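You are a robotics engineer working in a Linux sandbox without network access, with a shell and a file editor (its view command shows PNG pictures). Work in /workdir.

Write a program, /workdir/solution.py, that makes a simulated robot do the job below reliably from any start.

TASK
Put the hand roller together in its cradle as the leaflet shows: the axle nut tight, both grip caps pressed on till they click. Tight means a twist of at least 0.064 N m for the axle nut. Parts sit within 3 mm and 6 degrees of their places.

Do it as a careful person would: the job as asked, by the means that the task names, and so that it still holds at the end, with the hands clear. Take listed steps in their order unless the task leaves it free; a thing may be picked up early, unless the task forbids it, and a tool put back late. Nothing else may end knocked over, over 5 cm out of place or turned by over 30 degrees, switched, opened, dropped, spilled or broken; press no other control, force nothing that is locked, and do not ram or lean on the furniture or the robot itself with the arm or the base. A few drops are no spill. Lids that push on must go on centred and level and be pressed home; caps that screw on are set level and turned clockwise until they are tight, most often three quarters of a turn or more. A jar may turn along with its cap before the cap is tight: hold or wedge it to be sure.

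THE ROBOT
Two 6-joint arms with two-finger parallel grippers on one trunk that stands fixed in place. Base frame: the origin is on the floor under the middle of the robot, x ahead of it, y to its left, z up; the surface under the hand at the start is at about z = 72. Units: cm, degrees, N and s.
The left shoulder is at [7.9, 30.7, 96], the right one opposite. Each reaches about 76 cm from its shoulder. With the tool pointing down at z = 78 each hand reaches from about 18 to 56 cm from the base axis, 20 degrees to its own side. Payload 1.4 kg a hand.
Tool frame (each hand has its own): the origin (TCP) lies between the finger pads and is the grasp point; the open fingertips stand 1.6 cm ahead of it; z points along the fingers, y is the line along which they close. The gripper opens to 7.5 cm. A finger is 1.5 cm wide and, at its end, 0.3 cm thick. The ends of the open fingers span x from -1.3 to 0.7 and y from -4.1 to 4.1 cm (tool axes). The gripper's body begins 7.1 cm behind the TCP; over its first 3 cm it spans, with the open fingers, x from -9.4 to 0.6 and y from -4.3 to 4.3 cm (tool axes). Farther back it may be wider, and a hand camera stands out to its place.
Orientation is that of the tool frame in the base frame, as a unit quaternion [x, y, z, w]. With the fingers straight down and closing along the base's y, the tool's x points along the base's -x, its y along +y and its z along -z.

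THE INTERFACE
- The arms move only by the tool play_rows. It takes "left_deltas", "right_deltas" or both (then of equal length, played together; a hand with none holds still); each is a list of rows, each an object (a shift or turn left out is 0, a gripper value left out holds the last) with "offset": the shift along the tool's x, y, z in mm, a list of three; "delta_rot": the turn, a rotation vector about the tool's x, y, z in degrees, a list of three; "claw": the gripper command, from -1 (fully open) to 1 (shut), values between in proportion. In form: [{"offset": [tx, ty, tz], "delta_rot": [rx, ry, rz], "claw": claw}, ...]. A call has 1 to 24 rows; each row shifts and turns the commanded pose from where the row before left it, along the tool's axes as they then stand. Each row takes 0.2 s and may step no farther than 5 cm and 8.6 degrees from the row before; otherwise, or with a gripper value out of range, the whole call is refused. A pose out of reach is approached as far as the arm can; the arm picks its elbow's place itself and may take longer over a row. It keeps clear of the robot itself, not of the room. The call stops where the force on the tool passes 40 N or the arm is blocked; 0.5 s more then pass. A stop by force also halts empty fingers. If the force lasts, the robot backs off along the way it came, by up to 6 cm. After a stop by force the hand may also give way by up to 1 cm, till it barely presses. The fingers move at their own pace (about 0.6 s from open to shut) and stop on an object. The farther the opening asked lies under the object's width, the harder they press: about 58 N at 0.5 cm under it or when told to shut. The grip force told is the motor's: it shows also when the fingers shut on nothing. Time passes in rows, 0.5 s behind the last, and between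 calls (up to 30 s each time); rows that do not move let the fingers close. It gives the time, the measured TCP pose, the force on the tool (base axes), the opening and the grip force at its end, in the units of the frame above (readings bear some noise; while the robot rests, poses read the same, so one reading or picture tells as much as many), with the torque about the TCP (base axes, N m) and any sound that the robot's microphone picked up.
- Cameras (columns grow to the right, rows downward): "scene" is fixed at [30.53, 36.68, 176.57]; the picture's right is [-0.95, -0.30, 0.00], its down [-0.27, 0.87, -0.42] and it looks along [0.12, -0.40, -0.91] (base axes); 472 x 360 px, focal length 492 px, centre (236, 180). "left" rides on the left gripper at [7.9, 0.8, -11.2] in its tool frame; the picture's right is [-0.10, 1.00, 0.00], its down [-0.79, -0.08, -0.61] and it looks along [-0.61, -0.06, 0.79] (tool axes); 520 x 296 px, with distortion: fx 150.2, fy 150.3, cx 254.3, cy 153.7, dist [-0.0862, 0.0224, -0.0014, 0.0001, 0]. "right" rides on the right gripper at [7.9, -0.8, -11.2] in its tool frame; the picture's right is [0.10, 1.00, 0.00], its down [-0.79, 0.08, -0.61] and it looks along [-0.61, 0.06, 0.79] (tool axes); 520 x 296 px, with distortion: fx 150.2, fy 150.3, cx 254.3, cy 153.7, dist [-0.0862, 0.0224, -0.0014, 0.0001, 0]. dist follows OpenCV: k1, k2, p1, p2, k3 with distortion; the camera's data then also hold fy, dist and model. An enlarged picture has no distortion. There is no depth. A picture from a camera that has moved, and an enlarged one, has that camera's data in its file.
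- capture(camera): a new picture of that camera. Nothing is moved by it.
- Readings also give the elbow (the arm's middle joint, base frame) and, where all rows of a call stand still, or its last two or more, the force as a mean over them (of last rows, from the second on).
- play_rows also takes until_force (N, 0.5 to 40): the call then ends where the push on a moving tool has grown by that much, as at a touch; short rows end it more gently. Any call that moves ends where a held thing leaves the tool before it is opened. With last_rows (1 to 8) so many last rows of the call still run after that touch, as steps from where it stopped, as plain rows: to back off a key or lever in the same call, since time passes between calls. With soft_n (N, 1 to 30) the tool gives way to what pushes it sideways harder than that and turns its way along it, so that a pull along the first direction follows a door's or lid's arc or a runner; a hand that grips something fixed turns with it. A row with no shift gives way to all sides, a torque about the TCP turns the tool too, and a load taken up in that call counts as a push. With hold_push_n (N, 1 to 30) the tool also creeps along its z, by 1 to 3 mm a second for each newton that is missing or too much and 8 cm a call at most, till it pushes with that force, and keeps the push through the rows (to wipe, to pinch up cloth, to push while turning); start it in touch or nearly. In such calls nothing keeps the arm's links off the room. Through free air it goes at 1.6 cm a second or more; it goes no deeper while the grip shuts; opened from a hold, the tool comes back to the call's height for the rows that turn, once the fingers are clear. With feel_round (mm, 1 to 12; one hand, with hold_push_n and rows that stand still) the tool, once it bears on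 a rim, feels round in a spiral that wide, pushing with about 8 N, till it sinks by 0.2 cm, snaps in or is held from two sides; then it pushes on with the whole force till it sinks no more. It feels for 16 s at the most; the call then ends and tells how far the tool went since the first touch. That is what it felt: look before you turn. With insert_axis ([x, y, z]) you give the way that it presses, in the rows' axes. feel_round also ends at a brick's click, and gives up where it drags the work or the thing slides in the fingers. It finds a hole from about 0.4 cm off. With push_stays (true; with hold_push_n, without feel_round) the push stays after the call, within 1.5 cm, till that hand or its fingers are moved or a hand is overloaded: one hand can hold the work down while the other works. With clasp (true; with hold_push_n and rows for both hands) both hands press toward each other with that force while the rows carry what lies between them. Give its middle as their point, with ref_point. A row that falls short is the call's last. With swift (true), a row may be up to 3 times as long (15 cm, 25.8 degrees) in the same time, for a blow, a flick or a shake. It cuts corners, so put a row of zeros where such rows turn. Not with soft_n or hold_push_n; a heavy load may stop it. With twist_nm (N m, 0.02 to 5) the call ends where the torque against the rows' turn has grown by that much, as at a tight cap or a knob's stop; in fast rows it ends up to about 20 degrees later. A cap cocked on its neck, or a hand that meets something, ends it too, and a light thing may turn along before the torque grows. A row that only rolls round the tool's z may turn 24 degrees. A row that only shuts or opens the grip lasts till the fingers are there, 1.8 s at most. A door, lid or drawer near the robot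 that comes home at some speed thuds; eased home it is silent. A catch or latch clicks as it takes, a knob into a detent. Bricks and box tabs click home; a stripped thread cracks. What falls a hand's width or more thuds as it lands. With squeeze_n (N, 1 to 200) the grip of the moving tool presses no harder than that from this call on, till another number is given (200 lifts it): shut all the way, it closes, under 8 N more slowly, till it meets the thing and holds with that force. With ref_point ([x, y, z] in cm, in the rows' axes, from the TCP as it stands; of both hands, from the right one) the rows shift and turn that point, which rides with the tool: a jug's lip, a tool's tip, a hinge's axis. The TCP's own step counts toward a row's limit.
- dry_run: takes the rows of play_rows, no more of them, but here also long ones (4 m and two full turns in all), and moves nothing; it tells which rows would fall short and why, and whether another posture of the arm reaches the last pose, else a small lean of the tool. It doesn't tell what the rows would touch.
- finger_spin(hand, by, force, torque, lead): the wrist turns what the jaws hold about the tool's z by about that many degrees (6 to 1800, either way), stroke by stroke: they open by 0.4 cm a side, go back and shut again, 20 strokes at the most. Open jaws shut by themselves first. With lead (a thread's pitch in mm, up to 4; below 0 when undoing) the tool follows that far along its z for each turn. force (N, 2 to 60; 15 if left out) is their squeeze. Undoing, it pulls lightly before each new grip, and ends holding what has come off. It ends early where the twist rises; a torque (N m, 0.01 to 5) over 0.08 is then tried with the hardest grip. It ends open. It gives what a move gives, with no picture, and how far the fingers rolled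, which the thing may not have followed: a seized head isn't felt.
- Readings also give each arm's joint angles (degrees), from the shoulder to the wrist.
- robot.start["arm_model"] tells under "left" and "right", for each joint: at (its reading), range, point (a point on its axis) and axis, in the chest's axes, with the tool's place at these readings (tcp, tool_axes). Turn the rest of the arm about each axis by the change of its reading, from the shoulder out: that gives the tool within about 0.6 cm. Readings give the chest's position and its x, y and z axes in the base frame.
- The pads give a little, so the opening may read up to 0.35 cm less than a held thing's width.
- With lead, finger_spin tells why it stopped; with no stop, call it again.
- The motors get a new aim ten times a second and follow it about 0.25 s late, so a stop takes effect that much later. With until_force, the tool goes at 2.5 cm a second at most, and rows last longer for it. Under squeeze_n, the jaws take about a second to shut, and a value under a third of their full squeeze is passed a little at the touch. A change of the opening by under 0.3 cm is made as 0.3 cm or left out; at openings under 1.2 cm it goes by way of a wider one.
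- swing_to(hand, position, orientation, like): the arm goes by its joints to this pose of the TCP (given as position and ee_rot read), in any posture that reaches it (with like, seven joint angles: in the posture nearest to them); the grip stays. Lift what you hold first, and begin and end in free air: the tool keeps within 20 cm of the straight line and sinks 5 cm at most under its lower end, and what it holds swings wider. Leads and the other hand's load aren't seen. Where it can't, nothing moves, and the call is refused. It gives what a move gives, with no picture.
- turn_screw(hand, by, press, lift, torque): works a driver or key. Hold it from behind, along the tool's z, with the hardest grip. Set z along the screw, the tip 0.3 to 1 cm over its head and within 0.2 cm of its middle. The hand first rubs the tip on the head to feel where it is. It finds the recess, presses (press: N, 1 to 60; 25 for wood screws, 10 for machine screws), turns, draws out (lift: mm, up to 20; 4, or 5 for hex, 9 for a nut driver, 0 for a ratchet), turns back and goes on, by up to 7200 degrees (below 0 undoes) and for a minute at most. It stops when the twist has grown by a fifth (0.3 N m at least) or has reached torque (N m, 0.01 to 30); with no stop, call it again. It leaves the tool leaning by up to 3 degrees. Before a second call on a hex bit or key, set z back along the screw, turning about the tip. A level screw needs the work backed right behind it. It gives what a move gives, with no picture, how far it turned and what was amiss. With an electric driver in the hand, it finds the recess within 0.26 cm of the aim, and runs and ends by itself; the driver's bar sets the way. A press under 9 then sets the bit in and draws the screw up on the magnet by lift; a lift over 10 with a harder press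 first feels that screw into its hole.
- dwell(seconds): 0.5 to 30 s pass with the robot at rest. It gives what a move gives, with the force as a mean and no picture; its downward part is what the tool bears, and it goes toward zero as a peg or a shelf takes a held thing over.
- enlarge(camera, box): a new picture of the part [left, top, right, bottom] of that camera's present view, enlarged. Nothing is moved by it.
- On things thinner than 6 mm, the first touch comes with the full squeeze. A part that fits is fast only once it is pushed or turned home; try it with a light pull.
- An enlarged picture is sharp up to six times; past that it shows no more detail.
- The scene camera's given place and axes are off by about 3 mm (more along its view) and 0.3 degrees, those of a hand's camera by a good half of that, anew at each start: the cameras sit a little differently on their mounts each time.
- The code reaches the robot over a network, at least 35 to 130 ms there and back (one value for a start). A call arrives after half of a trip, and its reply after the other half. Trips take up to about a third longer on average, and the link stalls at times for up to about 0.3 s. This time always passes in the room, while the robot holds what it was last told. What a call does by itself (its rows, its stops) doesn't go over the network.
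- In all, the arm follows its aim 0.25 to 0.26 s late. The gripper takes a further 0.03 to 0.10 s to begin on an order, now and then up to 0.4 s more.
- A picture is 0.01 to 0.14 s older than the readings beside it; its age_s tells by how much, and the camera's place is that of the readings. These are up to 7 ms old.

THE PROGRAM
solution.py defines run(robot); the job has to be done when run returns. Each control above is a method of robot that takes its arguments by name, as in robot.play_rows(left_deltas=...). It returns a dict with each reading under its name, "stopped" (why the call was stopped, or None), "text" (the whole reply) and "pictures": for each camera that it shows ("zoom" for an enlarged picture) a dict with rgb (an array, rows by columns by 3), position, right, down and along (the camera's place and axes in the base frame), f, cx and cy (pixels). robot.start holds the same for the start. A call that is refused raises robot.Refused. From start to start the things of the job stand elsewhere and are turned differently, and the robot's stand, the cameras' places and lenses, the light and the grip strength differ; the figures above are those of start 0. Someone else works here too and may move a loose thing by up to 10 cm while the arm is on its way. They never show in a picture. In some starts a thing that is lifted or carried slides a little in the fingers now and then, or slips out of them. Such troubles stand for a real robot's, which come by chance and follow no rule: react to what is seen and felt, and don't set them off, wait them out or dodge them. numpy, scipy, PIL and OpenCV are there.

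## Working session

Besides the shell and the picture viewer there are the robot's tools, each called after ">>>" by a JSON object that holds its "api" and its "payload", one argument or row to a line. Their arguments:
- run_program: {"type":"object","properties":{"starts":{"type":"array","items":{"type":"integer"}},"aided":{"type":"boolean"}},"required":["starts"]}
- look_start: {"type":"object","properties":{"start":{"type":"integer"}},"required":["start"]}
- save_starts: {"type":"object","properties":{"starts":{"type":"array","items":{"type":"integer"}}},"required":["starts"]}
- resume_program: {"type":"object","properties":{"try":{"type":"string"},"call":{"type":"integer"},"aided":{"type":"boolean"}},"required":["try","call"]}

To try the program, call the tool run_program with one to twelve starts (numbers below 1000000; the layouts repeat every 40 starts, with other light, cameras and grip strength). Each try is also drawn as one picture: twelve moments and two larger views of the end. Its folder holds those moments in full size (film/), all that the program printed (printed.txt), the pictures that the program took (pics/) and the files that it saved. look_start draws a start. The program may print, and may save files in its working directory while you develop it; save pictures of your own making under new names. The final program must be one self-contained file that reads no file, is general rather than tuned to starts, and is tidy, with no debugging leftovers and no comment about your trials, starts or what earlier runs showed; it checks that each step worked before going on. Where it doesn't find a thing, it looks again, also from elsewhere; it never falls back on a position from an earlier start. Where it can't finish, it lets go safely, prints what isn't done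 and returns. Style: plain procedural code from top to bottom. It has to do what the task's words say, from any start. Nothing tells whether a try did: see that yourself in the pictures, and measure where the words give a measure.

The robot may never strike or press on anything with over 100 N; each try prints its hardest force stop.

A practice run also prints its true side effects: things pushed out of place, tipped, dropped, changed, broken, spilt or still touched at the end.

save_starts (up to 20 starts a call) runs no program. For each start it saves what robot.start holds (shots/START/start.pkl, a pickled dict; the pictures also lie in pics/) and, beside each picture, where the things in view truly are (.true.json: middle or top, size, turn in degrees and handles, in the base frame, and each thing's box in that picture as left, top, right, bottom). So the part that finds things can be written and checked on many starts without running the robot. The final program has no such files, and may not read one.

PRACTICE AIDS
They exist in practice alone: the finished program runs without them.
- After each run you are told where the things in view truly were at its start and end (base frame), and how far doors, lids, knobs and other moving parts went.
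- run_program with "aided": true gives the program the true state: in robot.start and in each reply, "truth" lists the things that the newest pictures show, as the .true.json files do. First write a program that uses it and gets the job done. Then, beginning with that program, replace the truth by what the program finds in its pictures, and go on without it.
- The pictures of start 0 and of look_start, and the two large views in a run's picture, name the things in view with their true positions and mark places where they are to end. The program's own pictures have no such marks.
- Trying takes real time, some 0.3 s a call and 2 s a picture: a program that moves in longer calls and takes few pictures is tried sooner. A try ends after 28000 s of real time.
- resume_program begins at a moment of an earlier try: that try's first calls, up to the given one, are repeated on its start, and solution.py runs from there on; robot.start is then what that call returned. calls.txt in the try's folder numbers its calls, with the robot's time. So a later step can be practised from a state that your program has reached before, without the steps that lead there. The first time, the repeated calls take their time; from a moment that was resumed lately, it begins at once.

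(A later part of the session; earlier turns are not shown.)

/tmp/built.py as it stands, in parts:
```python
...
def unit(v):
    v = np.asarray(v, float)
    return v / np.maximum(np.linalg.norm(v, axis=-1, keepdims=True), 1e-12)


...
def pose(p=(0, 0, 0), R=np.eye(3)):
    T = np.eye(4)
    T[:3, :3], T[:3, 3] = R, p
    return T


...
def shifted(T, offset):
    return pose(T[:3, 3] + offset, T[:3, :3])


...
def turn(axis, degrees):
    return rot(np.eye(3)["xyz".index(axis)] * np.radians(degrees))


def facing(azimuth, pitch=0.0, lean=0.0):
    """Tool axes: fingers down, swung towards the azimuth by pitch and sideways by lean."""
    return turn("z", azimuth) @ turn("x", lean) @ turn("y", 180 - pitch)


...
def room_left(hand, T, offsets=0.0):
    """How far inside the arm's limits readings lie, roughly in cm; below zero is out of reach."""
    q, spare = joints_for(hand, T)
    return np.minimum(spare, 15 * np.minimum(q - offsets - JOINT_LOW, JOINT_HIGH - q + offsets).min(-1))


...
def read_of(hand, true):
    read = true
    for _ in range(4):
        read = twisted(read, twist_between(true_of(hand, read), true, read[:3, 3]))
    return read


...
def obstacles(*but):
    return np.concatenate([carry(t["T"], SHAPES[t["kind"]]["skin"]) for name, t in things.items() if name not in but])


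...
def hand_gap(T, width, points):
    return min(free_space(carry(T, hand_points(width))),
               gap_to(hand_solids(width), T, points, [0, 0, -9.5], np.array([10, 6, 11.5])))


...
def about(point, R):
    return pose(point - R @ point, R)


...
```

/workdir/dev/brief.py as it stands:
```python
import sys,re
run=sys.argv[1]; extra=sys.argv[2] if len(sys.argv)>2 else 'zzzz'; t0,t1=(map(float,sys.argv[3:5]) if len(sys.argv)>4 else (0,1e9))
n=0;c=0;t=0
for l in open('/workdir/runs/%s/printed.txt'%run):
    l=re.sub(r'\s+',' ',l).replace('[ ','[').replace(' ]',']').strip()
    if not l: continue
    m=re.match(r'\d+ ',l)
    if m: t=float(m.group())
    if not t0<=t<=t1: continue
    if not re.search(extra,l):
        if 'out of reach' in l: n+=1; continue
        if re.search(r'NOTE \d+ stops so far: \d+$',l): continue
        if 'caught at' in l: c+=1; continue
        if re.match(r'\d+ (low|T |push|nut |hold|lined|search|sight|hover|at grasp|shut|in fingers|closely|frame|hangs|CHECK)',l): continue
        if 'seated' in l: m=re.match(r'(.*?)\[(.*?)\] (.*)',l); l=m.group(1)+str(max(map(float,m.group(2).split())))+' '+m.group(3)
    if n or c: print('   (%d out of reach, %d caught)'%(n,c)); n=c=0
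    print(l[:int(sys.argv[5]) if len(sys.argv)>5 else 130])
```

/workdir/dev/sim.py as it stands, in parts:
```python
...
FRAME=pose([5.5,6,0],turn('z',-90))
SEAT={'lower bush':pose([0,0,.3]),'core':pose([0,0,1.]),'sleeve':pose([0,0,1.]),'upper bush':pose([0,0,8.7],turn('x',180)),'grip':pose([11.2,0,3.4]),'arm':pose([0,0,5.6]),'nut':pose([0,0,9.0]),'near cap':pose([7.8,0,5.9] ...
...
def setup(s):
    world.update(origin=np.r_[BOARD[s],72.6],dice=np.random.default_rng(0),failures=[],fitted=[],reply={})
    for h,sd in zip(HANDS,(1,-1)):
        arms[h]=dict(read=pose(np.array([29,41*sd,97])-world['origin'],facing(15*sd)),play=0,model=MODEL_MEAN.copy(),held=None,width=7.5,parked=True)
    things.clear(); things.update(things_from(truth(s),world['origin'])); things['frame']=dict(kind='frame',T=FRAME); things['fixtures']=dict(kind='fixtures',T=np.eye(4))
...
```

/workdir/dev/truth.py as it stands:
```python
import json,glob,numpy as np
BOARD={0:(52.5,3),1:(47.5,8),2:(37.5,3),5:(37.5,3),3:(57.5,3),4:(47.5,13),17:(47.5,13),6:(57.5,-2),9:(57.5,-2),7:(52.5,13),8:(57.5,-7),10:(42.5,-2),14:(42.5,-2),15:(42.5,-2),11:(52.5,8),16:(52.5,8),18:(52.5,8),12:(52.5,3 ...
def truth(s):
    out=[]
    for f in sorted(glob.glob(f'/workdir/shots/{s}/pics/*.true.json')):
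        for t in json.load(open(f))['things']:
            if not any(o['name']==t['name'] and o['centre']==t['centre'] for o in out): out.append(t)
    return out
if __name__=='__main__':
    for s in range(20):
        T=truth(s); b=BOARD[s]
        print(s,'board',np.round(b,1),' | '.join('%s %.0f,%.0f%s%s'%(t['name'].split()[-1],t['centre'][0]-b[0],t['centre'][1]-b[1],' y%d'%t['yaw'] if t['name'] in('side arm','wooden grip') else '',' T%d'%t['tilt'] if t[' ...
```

```bash
cd /workdir; python3 dev/brief.py 035_start6 'hover|at grasp|shut|in fingers|hold|T side|T wood|closely|low|lined|caught' 510 1100 170 | awk '!/ low /|| (n++%4==0)' | head -150
```

```text
516 closely grip 0.88 [-16.94 -14.52 -0.08] tilt 14.3 yaw 99.3 -> [-16.94 -14.52 -0.08] tilt 14.3 yaw 99.3
516 PLAN grip True right -13.95 [0.06 0.7 -0.71] [0.18 0.7 -0.69] [5.48 -5.29 3.53]
527 hover grip 0.92 [0.32 -0.23 -0.21 -0.03 -0.03 -0.01]
533 at grasp [-0.18 0.78 -0.4 -0.01 0.01 0.01] [-2. 0.5 -1.]
536 shut 2.52 37.60 [0.8 -0.2 0.7]
536 in fingers 0.91 [-0.01 0.5 -0.01 0.02 -0.01 0.01] [-0.25 0. 2.9]
538 NOTE 497 stopped in row 4 (right hand): the held thing left the tool; the commanded pose is now the measured one
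538 T wooden grip [-16.73 -14.89 1.] 100.00 16
Trying again: the grip has slipped out of the fingers
553 seated grip 0.38 [0.36 0.06 -0.03 0.37 0.06 -0.]
614 closely grip 0.67 [-16.76 -14.93 0.1] tilt 15.3 yaw 100.1 -> [-16.76 -14.93 0.1] tilt 15.3 yaw 100.1
614 PLAN grip True right -14.70 [0.32 -0.49 -0.81] [0.25 0.5 -0.83] [5.47 -5.27 3.53]
633 hover grip 0.87 [0.54 0.14 -0.16 -0.03 0.01 0.]
639 at grasp [-0.39 -0.26 -0.61 -0.02 0.03 0.03] [1.7 4.8 -1.5]
641 T wooden grip [-16.83 -14.89 1.] 100.00 15
641 shut 2.52 36.70 [-0.8 0.9 1.]
641 in fingers 0.96 [-0.6 -0.09 -1.18 0.02 -0.03 -0.01] [-0.93 -0.01 2.01]
643 T wooden grip [-16.83 -14.89 3.4] 100.00 15
644 T wooden grip [-16.83 -14.89 4.] 100.00 15
644 hold 1 0.90 [-0.32 0.05 0.61] [0.04 -0.36 -0.] 2.52
649 T wooden grip [-6.62 -5.19 13.4] -29.00 38
652 T wooden grip [5.07 -4.89 10.1] -90.00 18
652 T wooden grip [5.07 -4.89 10.] -90.00 17
652 hold 1 0.94 [0.05 -0.01 -0.14] [-0.05 0.69 -0.] 2.52
654 T wooden grip [5.07 -4.99 9.2] -90.00 18
654 low 4.66 lag 0.00 [-2.4 2.37 -2.19 2.37] [7.6 1.7 -1.5] 2.52
654 T wooden grip [5.17 -4.99 8.8] -90.00 17
655 T wooden grip [5.38 -5.19 8.5] -90.00 17
656 T wooden grip [5.27 -5.19 8.] -90.00 17
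657 T wooden grip [5.27 -5.29 8.1] -90.00 17
658 T wooden grip [5.47 -5.29 8.3] -90.00 17
659 T wooden grip [5.38 -5.29 8.1] -90.00 17
660 T wooden grip [5.27 -5.29 8.] -90.00 17
663 lined up [0.07 0.13]
664 T wooden grip [5.47 -5.19 8.2] -90.00 18
665 T wooden grip [5.27 -5.29 8.1] -90.00 18
665 low 3.48 lag 0.00 [-0.52 -0.23 -0.43 -0.23] [-3.8 0.2 -0.5] 2.52
665 T wooden grip [5.38 -5.29 8.2] -90.00 18
667 T wooden grip [5.47 -5.19 8.1] -90.00 18
668 T wooden grip [5.38 -5.19 8.] -90.00 18
668 low 3.31 lag 0.30 [0.15 0.73 0.13 0.73] [-13.1 -2.1 0.4] 2.52
669 T wooden grip [5.38 -5.19 7.9] -90.00 18
670 T wooden grip [5.38 -5.19 7.8] -90.00 18
670 T wooden grip [5.38 -5.19 7.7] -90.00 18
671 T wooden grip [5.38 -5.19 7.3] -90.00 17
671 low 2.72 lag 0.28 [-0.22 0.11 -0.2 0.11] [-1. 0.1 -0.2] 2.52
671 hold 1 0.99 [0.06 -0. -0.16] [0. 0.47 -0.06] 2.52
672 T wooden grip [5.38 -5.19 7.2] -90.00 18
674 T wooden grip [5.67 -5.29 4.5] -90.00 0
686 seated grip 0.91 [0.03 -0.02 -0. 0.01 -0.02 -0.]
695 closely arm 0.86 [-3.91 -4.57 1.48] tilt 7.0 yaw 134.7 -> [-3.91 -4.57 1.48] tilt 7.0 yaw 134.7
695 PLAN arm False left -15.96 [0.27 -0.38 -0.88] [0.1 0.37 -0.92] [-10.01 22.44 -0.]
714 hover arm 0.98 [0.06 0.24 -0.07 0. 0.01 0.01]
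724 at grasp [0.23 -0.02 0.08 0.04 0.02 -0.] [0.3 -0.2 0.3]
726 T side arm [-9.03 1.21 2.5] 135.00 7
726 shut 1.72 57.90 [0.6 -0.3 0.6]
726 in fingers 0.99 [0.89 1.36 -0.22 0.02 0.01 0.1] [-3.41 0.06 3.66]
727 T side arm [-9.53 1.51 4.3] 135.00 6
728 T side arm [-9.12 1.21 5.5] 135.00 6
728 hold 1 0.99 [-0.04 0.05 -0.19] [-0.03 0.2 0.04] 1.72
734 T side arm [-11.62 14.71 10.2] -105.00 1
735 T side arm [-11.62 14.81 5.] -105.00 1
735 T side arm [-11.73 14.81 5.] -105.00 1
736 T side arm [-11.73 14.91 4.5] -105.00 1
737 T side arm [-11.73 14.91 3.9] -105.00 1
738 T side arm [-11.83 15.11 3.3] -105.00 0
738 low 1.66 lag 0.00 [-2.05 0.13] [-10.3 5.1 1.4] 1.72
739 T side arm [-11.93 15.11 2.8] -105.00 0
740 T side arm [-11.83 15.11 2.3] -105.00 0
740 T side arm [-11.53 15.01 2.] -105.00 0
741 T side arm [-11.62 15.11 1.7] -105.00 0
741 low 0.06 lag 0.30 [1.22 -1.] [-0.1 0.3 0.9] 1.72
756 closely arm 0.89 [-9.81 22.49 0.01] tilt 0.1 yaw -105.2 -> [-9.81 22.49 -0.] tilt 0.0 yaw -105.2
756 PLAN arm True right -12.51 [0.54 0.52 -0.66] [0.38 0.64 -0.66] [5.51 5.92 5.73]
774 hover arm 0.91 [-0.15 0.1 0.42 0.04 -0.02 0.03]
782 at grasp [-0.29 0.23 -0.32 -0.01 0.01 -0.01] [0.9 1.4 -0.3]
784 shut 1.60 58.20 [0.6 0.6 0.8]
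784 in fingers 0.79 [-0.48 -0.16 0.03 -0.02 -0.02 0.06] [-1.49 1.69 4.57]
786 T side arm [-9.23 14.71 3.] -67.00 67
787 T side arm [-9.12 15.01 4.] -67.00 67
Trying again: the arm has slipped out of the fingers
790 T side arm [-8.62 15.21 1.] -69.00 86
802 seated arm 0.23 [0.13 0.04 -0.09 0.25 0.08 -0.18 0.42 0.08 -0.26]
865 closely arm 0.59 [-13.15 21.8 0.9] tilt 86.5 yaw -69.6 -> [-13.15 21.8 0.9] tilt 86.5 yaw -69.6
865 PLAN arm False left -31.27 [-0.24 -0.39 -0.89] [0.13 0.6 -0.79] [-11.22 22.19 0.45]
873 hover arm 0.86 [-0. -0.3 -0.11 -0.02 0. 0.02]
884 at grasp [0.19 0.22 -0.71 0.02 0. -0.04] [-0.9 -0.1 -1.]
886 T side arm [-8.73 15.11 1.] -71.00 86
886 shut 0.10 57.90 [2.2 0. 0.2]
886 in fingers 0.92 [1.26 0.34 0.33 0.02 0. -0.22] [0.71 -4.15 0.68]
888 T side arm [-8.83 15.11 3.7] -71.00 87
888 hold 1 0.89 [0.11 -0.01 -0.06] [0.09 0.09 0.05] 0.10
893 T side arm [-3.53 25.21 5.1] 15.00 31
895 T side arm [-3.62 25.21 4.6] 15.00 31
895 low 2.73 lag 0.00 [1.59 0.74] [4.2 -1.4 -0.3] 0.10
896 T side arm [-3.73 25.31 3.9] 15.00 30
897 T side arm [-3.83 25.31 3.5] 15.00 30
898 T side arm [-3.73 25.21 2.8] 15.00 30
899 T side arm [-3.73 25.21 2.4] 15.00 30
899 low 0.48 lag 0.15 [0.1 -0.33] [3.2 -2.5 -0.8] 0.10
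899 T side arm [-3.83 25.21 1.9] 15.00 30
902 low 0.01 lag 0.63 [-0.16 0.25] [-4.4 2.3 1.7] 0.10
903 T side arm [-3.73 25.21 1.9] 15.00 30
904 T side arm [-3.62 24.81 1.9] 15.00 17
906 T side arm [-3.62 24.51 1.8] 15.00 10
907 T side arm [-3.62 24.21 1.7] 15.00 0
916 closely arm 0.90 [-11.25 22.22 -0.02] tilt 0.1 yaw 15.1 -> [-11.25 22.22 -0.] tilt 0.0 yaw 15.1
916 PLAN arm False left -16.89 [0. 0. -1.] [-0. -0. -1.] [-10.01 22.44 0.]
922 hover arm 0.89 [0.21 -0.1 -0.14 0. -0.02 0.01]
928 at grasp [0.87 -0.13 -0.5 -0. -0.04 0.02] [1.1 -0.4 0.9]
930 shut 1.68 58.40 [-0.4 -1. 1.4]
930 in fingers 0.87 [-0.31 0.25 0.29 0.01 0.04 -0.06] [4.19 0.02 2.13]
932 T side arm [-4.03 24.31 3.5] 15.00 1
933 T side arm [-3.53 24.21 4.7] 15.00 1
933 T side arm [-3.62 24.21 4.7] 15.00 1
933 hold 1 0.86 [0.21 0.01 -0.5] [-0.14 -0.58 0.06] 1.68
938 T side arm [-11.53 15.21 9.2] -104.00 0
940 T side arm [-11.62 15.21 5.] -104.00 0
941 T side arm [-11.62 15.21 4.5] -104.00 0
942 T side arm [-11.62 15.21 4.] -104.00 0
942 T side arm [-11.83 15.21 3.3] -105.00 0
942 low 1.62 lag 0.00 [-0.55 1.38] [-1.5 1.6 0.8] 1.68
943 T side arm [-11.83 15.11 2.7] -105.00 0
944 T side arm [-11.73 15.11 2.3] -105.00 0
945 T side arm [-11.62 15.01 2.] -105.00 0
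946 T side arm [-11.62 15.01 1.7] -105.00 0
946 low 0.01 lag 0.21 [1.14 -0.41] [-1.6 1.6 0.7] 1.68
949 low -0.03 lag 0.77 [1.27 -0.48] [0.9 -1. 4.2] 1.68
960 closely arm 0.88 [-9.87 22.5 -0.] tilt 0.1 yaw -105.0 -> [-9.88 22.5 -0.] tilt 0.0 yaw -105.0
960 PLAN arm True right -13.89 [0.54 0.52 -0.66] [0.39 0.64 -0.66] [5.53 5.92 5.69]
978 hover arm 0.93 [-0.27 -0.03 0.41 0.04 -0.01 0.03]
986 at grasp [-0.57 0.37 -0.38 -0.05 0.03 -0.01] [-3. -2.1 0.7]
988 T side arm [-11.62 15.11 1.8] -106.00 5
988 shut 1.68 58.10 [-1.7 -2.5 1.6]
988 in fingers 0.83 [0.1 1.37 0.49 0.12 0.1 -0.01] [-0.73 1.79 4.81]
989 T side arm [-12.12 14.51 3.1] -106.00 6
991 T side arm [-11.73 15.01 4.6] -106.00 5
991 hold 1 0.91 [-0.03 0.04 0.08] [-0.49 0.16 0.44] 1.66
996 T side arm [5.47 -1.59 11.9] -91.00 4
996 hold 1 0.88 [0.02 0.04 0.32] [-0.68 -0.17 0.37] 1.66
997 T side arm [5.47 -1.59 11.2] -91.00 4
997 T side arm [5.47 -1.79 10.2] -91.00 4
998 T side arm [5.67 -1.69 9.9] -91.00 4
999 T side arm [5.67 -1.79 9.3] -91.00 4
999 low 1.80 lag 0.02 [-0.38 0.84 -0.43 1.08 -0.3 1.08] [-2.4 -1.3 0.3] 1.66
1000 T side arm [5.67 -1.89 8.9] -91.00 4
1001 T side arm [5.57 -1.99 9.1] -91.00 5
1002 T side arm [5.67 -1.99 9.3] -91.00 4
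1002 T side arm [5.77 -1.89 9.3] -91.00 4
1003 T side arm [5.67 -1.99 9.1] -91.00 4
```

View /workdir/runs/035_start6/film.png

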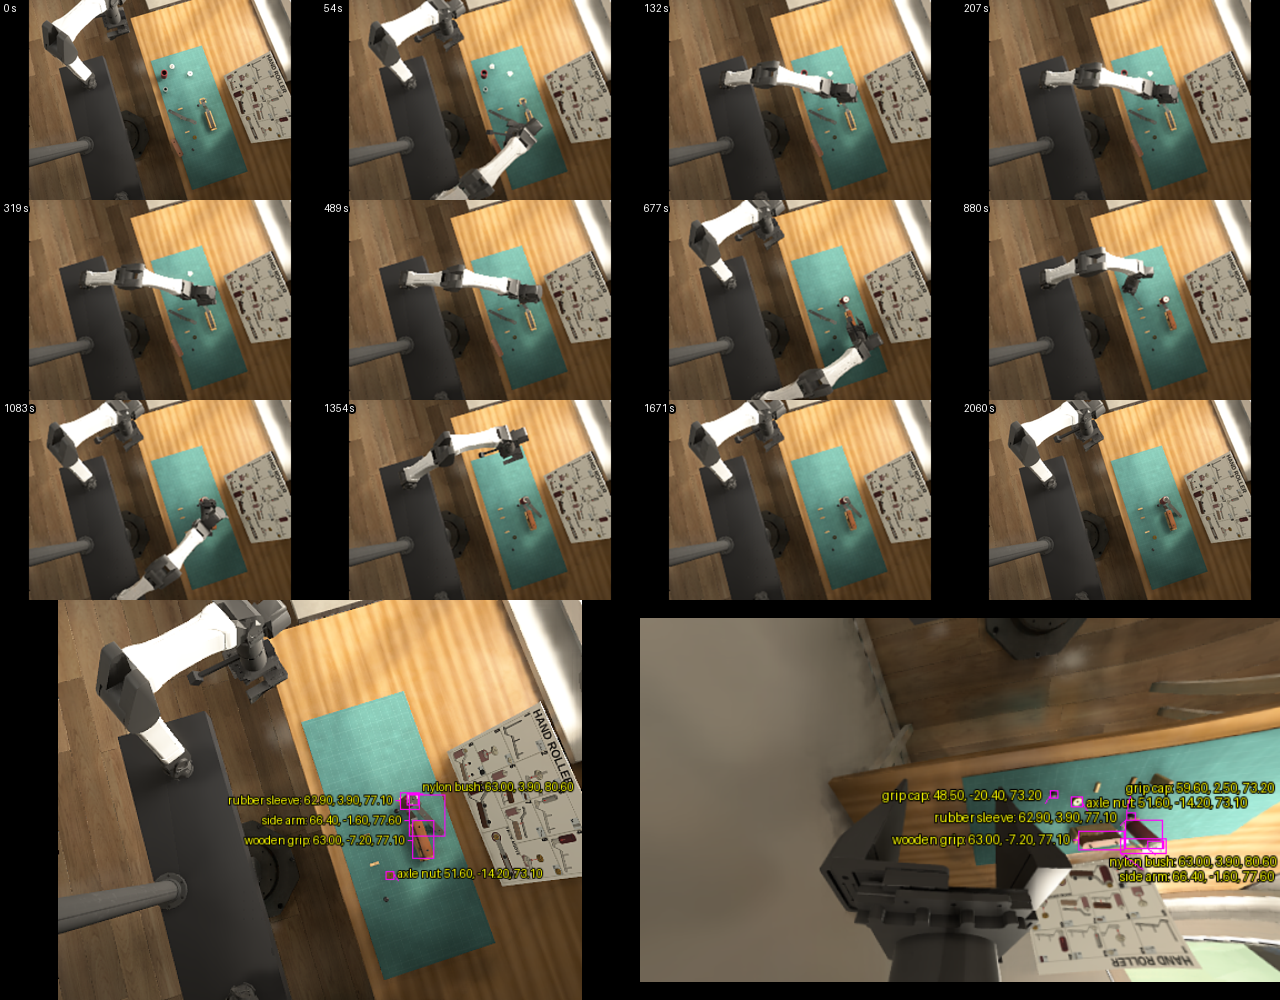

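```bash
cd /workdir; python3 dev/brief.py 035_start6 'shut|hold|T side|lined|caught' 1003 1090 170 | awk '!/ T side/|| (n++%6==0)' | head -40; echo; python3 dev/brief.py 035_start8 'shut|hold|lined|caught|in fingers' 560 1100 170 | head -60
```

```text
1003 T side arm [5.67 -1.99 9.1] -91.00 4
1012 lined up [0.04 0.11]
1014 T side arm [5.77 -1.79 9.3] -90.00 5
1019 T side arm [6.07 -1.59 8.8] -90.00 3
1020 hold 1 0.92 [-0.44 -0.14 0.55] [-0.85 0.34 0.1] 1.66
1020 caught at [0.1 0.11] [0. 0.] [0.38 0.28 1.35] [0.31 0.33 1.4 0.42 0.35 1.35 0.49 0.35 1.3]
1027 T side arm [5.57 -1.99 9.4] -91.00 4
1028 lined up [0.07 0.12]
1033 T side arm [5.67 -1.89 8.8] -90.00 4
1036 hold 1 0.91 [-0.19 -0.21 0.48] [-0.8 -0.01 0.07] 1.64
1036 caught at [-0.05 0.03] [-0.07 -0.07] [0.22 0.12 1.4] [0.12 0.06 1.45 0.19 0.09 1.38 0.24 0.09 1.32]
1042 T side arm [5.67 -2.19 9.2] -90.00 4
1048 T side arm [5.67 -2.09 9.3] -90.00 4
1048 lined up [0.04 0.05]
1053 T side arm [5.97 -1.89 8.8] -89.00 3
1053 hold 1 0.91 [-0.12 -0.32 0.54] [-0.81 -0.08 0.01] 1.64
1053 caught at [0.01 -0.13] [-0.04 -0.13] [0.33 0.15 1.4] [0.14 0.03 1.44 0.34 0.06 1.38 0.51 0.06 1.33]
1061 T side arm [5.57 -2.09 9.1] -91.00 4
1066 lined up [0.03 0.02]
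1070 T side arm [5.77 -1.89 8.9] -91.00 4
1071 hold 1 0.92 [-0.14 -0.39 0.49] [-0.76 0.12 -0.13] 1.64
1071 caught at [-0.16 -0.11] [-0.02 -0.05] [0.24 0.17 1.18] [0.24 0.14 1.17 0.26 0.14 1.17 0.28 0.14 1.17]
1075 T side arm [5.77 -1.99 9.2] -90.00 4
1075 lined up [0.06 0.02]
Trying again: the arm has slipped out of the fingers
1085 T side arm [9.08 0.41 5.] -60.00 23

569 seated upper bush 0.91 [0.02 -0.01 0.59]
569 PRESS upper bush right [0.61 0.35 -0.71] 10
582 lined up [0.06 0.16]
609 seated upper bush 0.91 [-0.06 -0.03 0.54]
609 PRESS upper bush right [0.61 0.35 -0.71] 18
622 lined up [0.04 0.08]
640 NOTE 604 stopped in row 13 (right hand): the arm was blocked (hand on something outside); the commanded pose is now the measured one
651 seated upper bush 0.94 [-0.01 -0.03 0.]
660 PLAN grip True right -11.24 [0.61 -0.36 -0.71] [0.14 0.7 -0.7] [5.53 -5.26 3.52]
678 shut 2.52 34.60 [1. 0.7 0.9]
678 in fingers 0.94 [0.18 -0.03 0.02 0.06 -0.06 0.09] [0.79 0. 1.79]
679 hold 1 0.93 [-0.06 0.01 0.03] [-0.07 -0.06 0.09] 2.52
686 hold 2 0.88 [1.51 0.04 2.52] [-0.11 -0.07 -0.07] 2.52
695 lined up [0.08 0.07]
698 hold 1 0.92 [-0.1 -0.05 0.11] [0.09 -0.05 0.03] 2.52
698 caught at [-0.15 -0.07] [0. 0.] [0.12 -0. 3.45] [0.12 -0. 3.45 0.12 -0. 3.44]
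709 lined up [0.08 0.02]
715 hold 1 0.90 [-0.12 -0.03 0.14] [0.03 -0.09 0.06] 2.52
715 caught at [0.16 0.05] [0.07 0.05] [0.13 -0.04 3.48] [0.21 0.01 3.49 0.2 0.01 3.47]
732 lined up [0.08 0.13]
738 hold 1 0.89 [-0.09 -0. 0.09] [0.03 0.06 -0.02] 2.52
738 caught at [-0.13 0.02] [0.02 0.02] [0.19 0.04 3.31] [0.16 0.07 3.32 0.25 0.07 3.29]
748 lined up [0.06 0.03]
752 hold 1 0.88 [-0.11 -0. 0.09] [-0.03 0.04 0.09] 2.52
752 caught at [0.16 -0.04] [0.07 -0.] [0.13 0.06 3.46] [0.25 0.05 3.47 0.16 0.06 3.45]
773 lined up [0.05 0.08]
777 hold 1 0.91 [-0.11 -0.02 0.08] [-0.03 -0.02 0.15] 2.52
777 caught at [0.16 0.08] [0.03 0.02] [0.17 0.06 3.5] [0.2 0.08 3.51 0.19 0.08 3.49]
781 lined up [0.03 0.05]
787 hold 1 0.91 [-0.07 -0.05 0.] [0.02 -0.01 0.13] 2.52
800 seated grip 0.94 [-0.05 0.01 0.01 -0.06 0.01 -0.02]
808 PLAN arm False right -12.95 [0.03 0.03 -1.] [0.03 -0.13 -0.99] [-13.99 -12.56 0.]
827 shut 1.71 59.00 [0.1 0.2 0.8]
827 in fingers 0.86 [0.19 -0.88 0.05 0.01 0.01 0.08] [4.25 -0.03 1.66]
830 hold 1 0.87 [0.12 0. -0.22] [-0.24 0.07 0.07] 1.71
855 PLAN arm True right -9.92 [0.07 0.52 -0.85] [0.21 0.48 -0.85] [5.52 5.94 5.67]
873 shut 1.65 58.80 [0.1 0.2 1.2]
873 in fingers 0.96 [1.03 0.02 -0.86 -0.1 -0.04 -0.05] [2.72 -0.89 4.19]
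876 hold 1 0.96 [0.03 -0.19 -0.14] [0.04 -0.72 0.12] 1.65
881 hold 1 0.88 [0.05 -0.2 -0.15] [0.07 -0.48 0.02] 1.65
885 lined up [0.02 0.09]
888 hold 1 0.87 [0.06 -0.04 -0.13] [0.09 -0.55 -0.15] 1.65
907 seated arm 0.8 [-0.05 0.02 0.08 0.01 0.05 0.03 0.08 0.05 -0.02]
917 PLAN nut True right -1.78 [-0.2 0.43 -0.88] [0.62 0.35 -0.7] [5.51 5.94 9.53]
935 shut 2.06 15.20 [-1.4 -0.4 0.1]
935 in fingers 0.71 [-0.7 0.13 -0.56 0.09 0.12 0.04] [0.66 0.01 1.77]
938 hold 1 0.92 [0.24 -0.05 -0.13] [-0.38 -0.97 0.37] 2.06
945 hold 1 0.95 [-0.58 0.07 0.82] [-0.02 -0.76 0.03] 2.06
960 lined up [0.06 0.01]
965 hold 1 0.72 [-0.19 -0.04 0.24] [-0.04 -0.57 0.04] 2.06
982 seated nut 0.81 [0.11 0.04 0.65]
982 NUT left 52.50 15 -75 0.65
```

```bash
cd /workdir; python3 dev/brief.py 035_start9 'shut|hold|T wood|lined|caught|in fingers|at grasp' 600 905 170 | awk '!/ T wood/|| (n++%3==0)' | head -70; cat dev/sim.py
```

```text
604 PLAN grip True right -21.93 [0.61 -0.36 -0.71] [0.22 0.7 -0.68] [5.5 -5.28 3.52]
616 at grasp [0.52 0.15 -0.36 0.02 0. 0.02] [-0.3 0. -0.3]
618 T wooden grip [1.3 -33.42 1.1] -31.00 0
618 shut 2.52 35.90 [0.5 -1. 1.1]
618 in fingers 0.79 [0.88 0.39 -0.01 -0.01 -0. -0.05] [-1.21 -0.02 4.07]
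621 hold 1 0.79 [-0.02 0.01 0.06] [0.02 0.01 0.16] 2.52
623 NOTE 639 stopped in row 5 (right hand): the held thing left the tool; the commanded pose is now the measured one
623 T wooden grip [-1.2 -31.82 1.1] -33.00 0
Trying again: the right hand did not get there (stopped in row 5 (right hand): the held thing left the tool; the commanded pose is now the measured one)
635 seated grip 0.38 [0.52 -0.04 0.91 0.53 -0.04 0.94]
702 PLAN grip False right -24.16 [0.51 -0.33 -0.79] [0.43 0.43 -0.79] [-12. 15. 0.]
722 at grasp [-0.45 0.05 0.09 0.02 0.01 -0.] [-0.6 0. -0.4]
724 shut 2.52 36.20 [1.9 0.5 0.5]
724 in fingers 0.94 [0.75 0.72 0.31 -0. -0.04 0.01] [0.76 0.01 2.15]
726 hold 1 0.82 [-0.05 0.03 0.01] [-0.13 -0.04 -0.05] 2.52
731 T wooden grip [-9.6 12.38 12.2] 41.00 2
735 T wooden grip [-11.4 14.58 2.7] 45.00 1
738 T wooden grip [-11.6 14.88 1.3] 45.00 0
751 PLAN grip True left -20.41 [0.5 0.5 -0.71] [0.2 -0.71 -0.68] [5.46 -5.26 3.52]
775 at grasp [0.07 -0.78 -0.09 -0.03 0.03 0.01] [-1.1 0.1 0.4]
777 T wooden grip [-11.5 15.08 1.1] 45.00 0
777 shut 2.52 36.20 [0.7 -1. -0.1]
777 in fingers 0.98 [-0.27 0.51 -0.11 0.01 0.02 -0.05] [-1.2 -0.01 3.85]
780 hold 7 0.63 [-0.01 0.06 -0.12] [-0.01 -0.06 0.12] 2.52
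786 T wooden grip [1.3 -2.02 12.7] -60.00 13
788 hold 1 0.98 [0.11 0.01 -0.23] [0.03 -0.02 0.05] 2.52
789 T wooden grip [4.9 -5.02 9.4] -90.00 17
792 T wooden grip [5. -4.82 7.8] -90.00 16
795 T wooden grip [4.8 -4.62 7.8] -90.00 16
798 T wooden grip [5.3 -4.72 8.4] -90.00 17
801 T wooden grip [5.1 -4.62 7.9] -90.00 17
804 T wooden grip [5.1 -4.82 8.4] -90.00 17
806 T wooden grip [5.2 -5.02 8.5] -90.00 17
809 T wooden grip [4.8 -4.82 7.8] -90.00 16
812 T wooden grip [5.1 -5.02 8.5] -90.00 17
814 T wooden grip [5. -4.92 7.8] -90.00 17
817 T wooden grip [5.3 -5.02 9.1] -90.00 18
817 lined up [0.05 0.89]
819 T wooden grip [4.7 -4.82 8.3] -91.00 16
819 hold 1 0.96 [-0.45 0.02 -0.54] [-0.13 -0.72 -0.16] 2.52
819 caught at [0.04 -0.03] [0. 0.] [0.37 -0.24 4.95] [0.36 -0.25 4.94 0.33 -0.25 5.1]
822 T wooden grip [4.7 -4.82 7.7] -90.00 16
824 T wooden grip [4.8 -4.62 8.] -90.00 17
   (1 out of reach, 0 caught)
827 T wooden grip [4.8 -4.82 8.1] -90.00 17
   (1 out of reach, 0 caught)
831 T wooden grip [6.2 -5.52 11.1] -90.00 21
834 T wooden grip [4.6 -4.72 7.8] -91.00 17
838 T wooden grip [6.6 -5.12 12.9] -89.00 23
840 UNFIXED
841 T wooden grip [4.8 -4.82 8.2] -90.00 17
841 lined up [0.29 0.26]
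846 T wooden grip [4.9 -4.92 7.9] -91.00 17
846 hold 1 0.96 [-0.73 0.03 -0.95] [-0.08 -1.23 -0.07] 2.52
846 caught at [-0.19 0.16] [-0.04 0.07] [0.03 -0.16 3.15] [-0.01 -0.1 3.17 -0.07 -0.09 3.35]
850 T wooden grip [7.1 -5.62 12.7] -89.00 24
854 T wooden grip [4.6 -4.72 7.7] -90.00 17
858 T wooden grip [4.7 -4.72 7.7] -90.00 17
   (4 out of reach, 0 caught)
865 T wooden grip [5.7 -5.32 10.7] -90.00 20
   (1 out of reach, 0 caught)
   (1 out of reach, 0 caught)
869 T wooden grip [4.6 -4.72 7.8] -90.00 17
   (1 out of reach, 0 caught)
873 T wooden grip [6.5 -5.62 13.2] -90.00 24
873 UNFIXED
   (1 out of reach, 0 caught)
876 T wooden grip [5.4 -5.12 9.2] -90.00 19
   (2 out of reach, 0 caught)
   (2 out of reach, 0 caught)
from lib import *
from truth import truth,BOARD
def things_from(tr,origin):
    out={}; caps=0
    for t in tr:
        k=t['name'].split()[-1]
        if k in('board','leaflet','frame'): continue
        R=turn('z',t['yaw'])@turn('x',t.get('tilt',0) if t.get('tilt',0)>45 else 0)
        name=k
        if k=='bush': name='upper bush' if t.get('tilt',0)>90 else 'lower bush'
        if k=='cap': name=('near cap','far cap')[caps]; caps+=1
        out[name]=dict(kind=k,T=pose(np.array(t['centre'])-origin-R@SHAPES[k]['middle'],R))
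    return out
FRAME=pose([5.5,6,0],turn('z',-90))
SEAT={'lower bush':pose([0,0,.3]),'core':pose([0,0,1.]),'sleeve':pose([0,0,1.]),'upper bush':pose([0,0,8.7],turn('x',180)),'grip':pose([11.2,0,3.4]),'arm':pose([0,0,5.6]),'nut':pose([0,0,9.0]),'near cap':pose([7.8,0,5.9]),'far cap':pose([14.6,0,5.9])}
LIFT={'lower bush':9,'core':10.5,'sleeve':10.5,'upper bush':4.5,'grip':4.6,'arm':2.8,'nut':2.6,'near cap':2.4,'far cap':2.4}
def setup(s):
    world.update(origin=np.r_[BOARD[s],72.6],dice=np.random.default_rng(0),failures=[],fitted=[],reply={})
    for h,sd in zip(HANDS,(1,-1)):
        arms[h]=dict(read=pose(np.array([29,41*sd,97])-world['origin'],facing(15*sd)),play=0,model=MODEL_MEAN.copy(),held=None,width=7.5,parked=True)
    things.clear(); things.update(things_from(truth(s),world['origin'])); things['frame']=dict(kind='frame',T=FRAME); things['fixtures']=dict(kind='fixtures',T=np.eye(4))
def desc(T): 
    return 'dir %s x%.0f'%(T[:3,2],heading(-T[:3,0]))
def short(T): return '%s'%np.round(T[:3,2],2)
if __name__=='__main__':
  for s in map(int,sys.argv[1:]):
    setup(s); print('start',s,BOARD[s])
    for n in SEAT:
        if n not in things: continue
        for hop in range(4):
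            t=time.time(); end=shifted(FRAME@SEAT[n],[0,0,2.4 if n=='lower bush' else 0.05])
            try: p,last=plan_way(n,end,LIFT[n]); p['relay']=not last
            except Trouble as e: print(' ',n,'NONE %.1fs'%(time.time()-t)); break
            if p['worth']<-2 or hop: print(' ',n,things[n]['T'][:2,3]+world['origin'][:2],'%.1fs'%(time.time()-t),p['hand'],'%.1f'%p['worth'],short(p['start']@p['grasp']),short(p['end']@p['grasp']),'g',short(p['grasp']),'y',p['grasp'][:3,1],'RELAY '+show(p['end']) if p['relay'] else '')
            if not p['relay']: break
            k=things[n]['kind']; E=p['end']
            c=[(angle_between(st[2,:3],(E@tn)[2,:3]),i,j) for i,st in enumerate(STANCES[k]) for j,tn in enumerate(GRASPS[k]['turns'])]
            a,i,j=min(c); E=E@GRASPS[k]['turns'][j]; u=E[:3,:3]@STANCES[k][i][2,:3]
            R=rot(unit(np.cross(u,UP))*np.radians(a))@E[:3,:3]
            things[n]['T']=shifted(resting(k,R),carry(E,SHAPES[k]['middle'])*[1,1,0])
        things[n]['T']=FRAME@SEAT[n]
```

```bash
cd /workdir/dev; cat > t_far.py <<'EOF'
from sim import *
def seatall(upto):
    for n in list(things):
        if n not in('frame','fixtures'): del things[n]
    for n in SEAT:
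        if n==upto: break
        things[n]=dict(kind=STEPS[n]['kind'],T=FRAME@SEAT[n])
for y in (13,8,3,-2,-7,-12):
    setup(3); world['origin']=np.array([57.5,y,72.6]); seatall('grip'); pts=obstacles()
    out=[]
    for roll in (0,8,14,20,25,30):
        best=(-9,)
        for hand,sg in (('left',1),('right',-1)):
          for x in (0,1.5,3):
            for pitch in (30,37.5,45,52.5,60):
              R=facing(0,pitch); g=pose([-x,0,1.35]-R@[-0.1,0,0.9],R)
              P=shifted(FRAME@SEAT['grip'],3.4*UP)@pose(R=turn('x',roll))@about(SHAPES['grip']['middle'],turn('z',0 if sg>0 else 180))
              T=P@g; r=min(room_left(hand,read_of(hand,shifted(T,z*UP))) for z in (-0.8,1.6))
              if hand_gap(shifted(T,-0.9*UP),3.6,pts)>0.2: best=max(best,(round(float(r),1),hand[0],x,pitch))
        out.append((roll,best))
    print('grip y',y,out)
for y in (13,8,3,-2,-7,-12):
    setup(3); world['origin']=np.array([57.5,y,72.6]); seatall('arm'); pts=obstacles()
    out=[]
    for lean,roll in ((0,0),(8,0),(13,0),(18,0),(23,0),(13,8)):
        best=(-9,)
        for hand,az in (('left',0),('right',180)):
          for place in ((4.2,0,1.3),(3.8,0,1.95)):
           for s in (1,-1):
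            for pitch in (30,37.5,45,52.5,60,67.5):
              R=rot(unit(SLOPE)*np.radians(lean*s))@facing(az,pitch); g=pose(place-R@[-0.1,0,0.9],R)
              T=FRAME@SEAT['arm']@pose(R=turn('x',roll))@g; r=min(room_left(hand,read_of(hand,shifted(T,z*UP))) for z in (0.7,2.5))
              if hand_gap(shifted(T,0.7*UP),2.4,pts)>0.1: best=max(best,(round(float(r),1),hand[0],place[0],pitch))
        out.append((lean,roll,best))
    print('arm y',y,out)
G=GRASPS['arm']
for T,l in zip(G['poses'],G['likings']):
    if l==-FACE_COST: print(T[:3,2],T[:3,0],T[:3,3],'%.2f'%hand_gap(FRAME@SEAT['arm']@T,1.1,pts))
EOF
python3 t_far.py
```

```text
grip y 13 [(0, (-2.6, 'l', 1.5, 60)), (8, (0.3, 'l', 1.5, 60)), (14, (2.5, 'l', 1.5, 60)), (20, (4.6, 'l', 3, 52.5)), (25, (6.4, 'l', 3, 52.5)), (30, (8.3, 'l', 3, 45))]
grip y 8 [(0, (-2.4, 'l', 3, 60)), (8, (0.4, 'l', 3, 60)), (14, (2.4, 'l', 3, 60)), (20, (4.4, 'l', 3, 60)), (25, (6.0, 'l', 3, 60)), (30, (7.6, 'l', 3, 52.5))]
grip y 3 [(0, (-2.4, 'r', 3, 60)), (8, (0.4, 'r', 3, 60)), (14, (2.4, 'r', 3, 60)), (20, (4.4, 'r', 3, 60)), (25, (5.9, 'r', 3, 60)), (30, (7.5, 'r', 3, 52.5))]
grip y -2 [(0, (-2.5, 'r', 1.5, 60)), (8, (0.4, 'r', 1.5, 60)), (14, (2.5, 'r', 1.5, 60)), (20, (4.6, 'r', 3, 52.5)), (25, (6.4, 'r', 3, 52.5)), (30, (8.2, 'r', 3, 45))]
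grip y -7 [(0, (-2.9, 'r', 0, 60)), (8, (0.1, 'r', 0, 60)), (14, (2.3, 'r', 0, 60)), (20, (4.6, 'r', 3, 45)), (25, (6.7, 'r', 3, 37.5)), (30, (8.7, 'r', 3, 37.5))]
grip y -12 [(0, (-3.7, 'r', 0, 52.5)), (8, (-0.4, 'r', 0, 45)), (14, (2.1, 'r', 1.5, 37.5)), (20, (4.7, 'r', 3, 30)), (25, (6.9, 'r', 3, 30)), (30, (9.0, 'r', 1.5, 30))]
arm y 13 [(0, 0, (-3.4, 'l', 4.2, 52.5)), (8, 0, (-2.0, 'l', 3.8, 60)), (13, 0, (-2.3, 'l', 3.8, 52.5)), (18, 0, (-1.2, 'r', 4.2, 60)), (23, 0, (1.3, 'r', 4.2, 67.5)), (13, 8, (0.4, 'l', 4.2, 30))]
arm y 8 [(0, 0, (-2.7, 'l', 3.8, 60)), (8, 0, (-1.3, 'l', 3.8, 60)), (13, 0, (-0.3, 'r', 4.2, 60)), (18, 0, (1.2, 'r', 4.2, 60)), (23, 0, (3.7, 'r', 4.2, 67.5)), (13, 8, (1.8, 'r', 4.2, 60))]
arm y 3 [(0, 0, (-2.5, 'l', 3.8, 60)), (8, 0, (-0.3, 'r', 4.2, 60)), (13, 0, (1.5, 'r', 4.2, 60)), (18, 0, (3.2, 'r', 4.2, 60)), (23, 0, (5.8, 'r', 4.2, 67.5)), (13, 8, (3.8, 'r', 4.2, 60))]
arm y -2 [(0, 0, (-2.8, 'r', 4.2, 60)), (8, 0, (0.9, 'r', 4.2, 60)), (13, 0, (3.0, 'r', 4.2, 60)), (18, 0, (4.8, 'r', 4.2, 60)), (23, 0, (7.5, 'r', 4.2, 67.5)), (13, 8, (5.3, 'r', 4.2, 60))]
arm y -7 [(0, 0, (-2.4, 'r', 4.2, 60)), (8, 0, (1.6, 'r', 4.2, 60)), (13, 0, (3.8, 'r', 4.2, 60)), (18, 0, (5.9, 'r', 4.2, 60)), (23, 0, (8.7, 'r', 4.2, 67.5)), (13, 8, (6.3, 'r', 4.2, 60))]
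arm y -12 [(0, 0, (-2.6, 'r', 4.2, 60)), (8, 0, (1.7, 'r', 4.2, 60)), (13, 0, (4.1, 'r', 4.2, 60)), (18, 0, (6.4, 'r', 4.2, 60)), (23, 0, (8.4, 'r', 4.2, 67.5)), (13, 8, (6.8, 'r', 4.2, 60))]
[ 0.43  0.64 -0.63] [-0.36  0.77  0.53] [ 3.73 -0.77  2.02] 0.24
[ 0.36  0.77 -0.53] [-0.43  0.64  0.63] [ 3.65 -0.93  2.15] -0.40
[ 0.28  0.87 -0.41] [-0.49  0.5   0.72] [ 3.58 -1.06  2.25] -0.27
[ 0.19  0.94 -0.28] [-0.53  0.34  0.78] [ 3.52 -1.16  2.34] -0.39
[ 0.1   0.98 -0.14] [-0.55  0.17  0.82] [ 3.46 -1.22  2.42] -1.55
[ 0.  1. -0.] [-0.56  0.    0.83] [ 3.59 -1.25  2.24] -2.75
[ 0.  1. -0.] [ 0.56 -0.   -0.83] [ 4.31 -1.25  1.16] -3.50
[-0.1   0.98  0.14] [ 0.55  0.17 -0.82] [ 4.27 -1.22  1.23] -5.38
[-0.19  0.94  0.28] [ 0.53  0.34 -0.78] [ 4.22 -1.16  1.31] -6.94
[-0.28  0.87  0.41] [ 0.49  0.5  -0.72] [ 4.32 -1.06  1.15] -8.35
[-0.36  0.77  0.53] [ 0.43  0.64 -0.63] [ 4.25 -0.93  1.25] -9.09
[-0.43  0.64  0.63] [ 0.36  0.77 -0.53] [ 4.17 -0.77  1.38] -9.38
[-0.43 -0.64  0.63] [ 0.36 -0.77 -0.53] [4.17 0.77 1.38] -8.96
[-0.36 -0.77  0.53] [ 0.43 -0.64 -0.63] [4.25 0.93 1.25] -9.35
[-0.28 -0.87  0.41] [ 0.49 -0.5  -0.72] [4.16 1.06 1.4 ] -9.36
[-0.19 -0.94  0.28] [ 0.53 -0.34 -0.78] [4.22 1.16 1.31] -8.71
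[-0.1  -0.98  0.14] [ 0.55 -0.17 -0.82] [4.27 1.22 1.23] -8.06
[-0. -1.  0.] [ 0.56 -0.   -0.83] [4.31 1.25 1.16] -7.16
[-0. -1.  0.] [-0.56  0.    0.83] [3.59 1.25 2.24] -9.34
[ 0.1  -0.98 -0.14] [-0.55 -0.17  0.82] [3.46 1.22 2.42] -9.16
[ 0.19 -0.94 -0.28] [-0.53 -0.34  0.78] [3.52 1.16 2.34] -8.33
[ 0.28 -0.87 -0.41] [-0.49 -0.5   0.72] [3.58 1.06 2.25] -6.79
[ 0.36 -0.77 -0.53] [-0.43 -0.64  0.63] [3.65 0.93 2.15] -4.59
[ 0.43 -0.64 -0.63] [-0.36 -0.77  0.53] [3.73 0.77 2.02] -1.80
```

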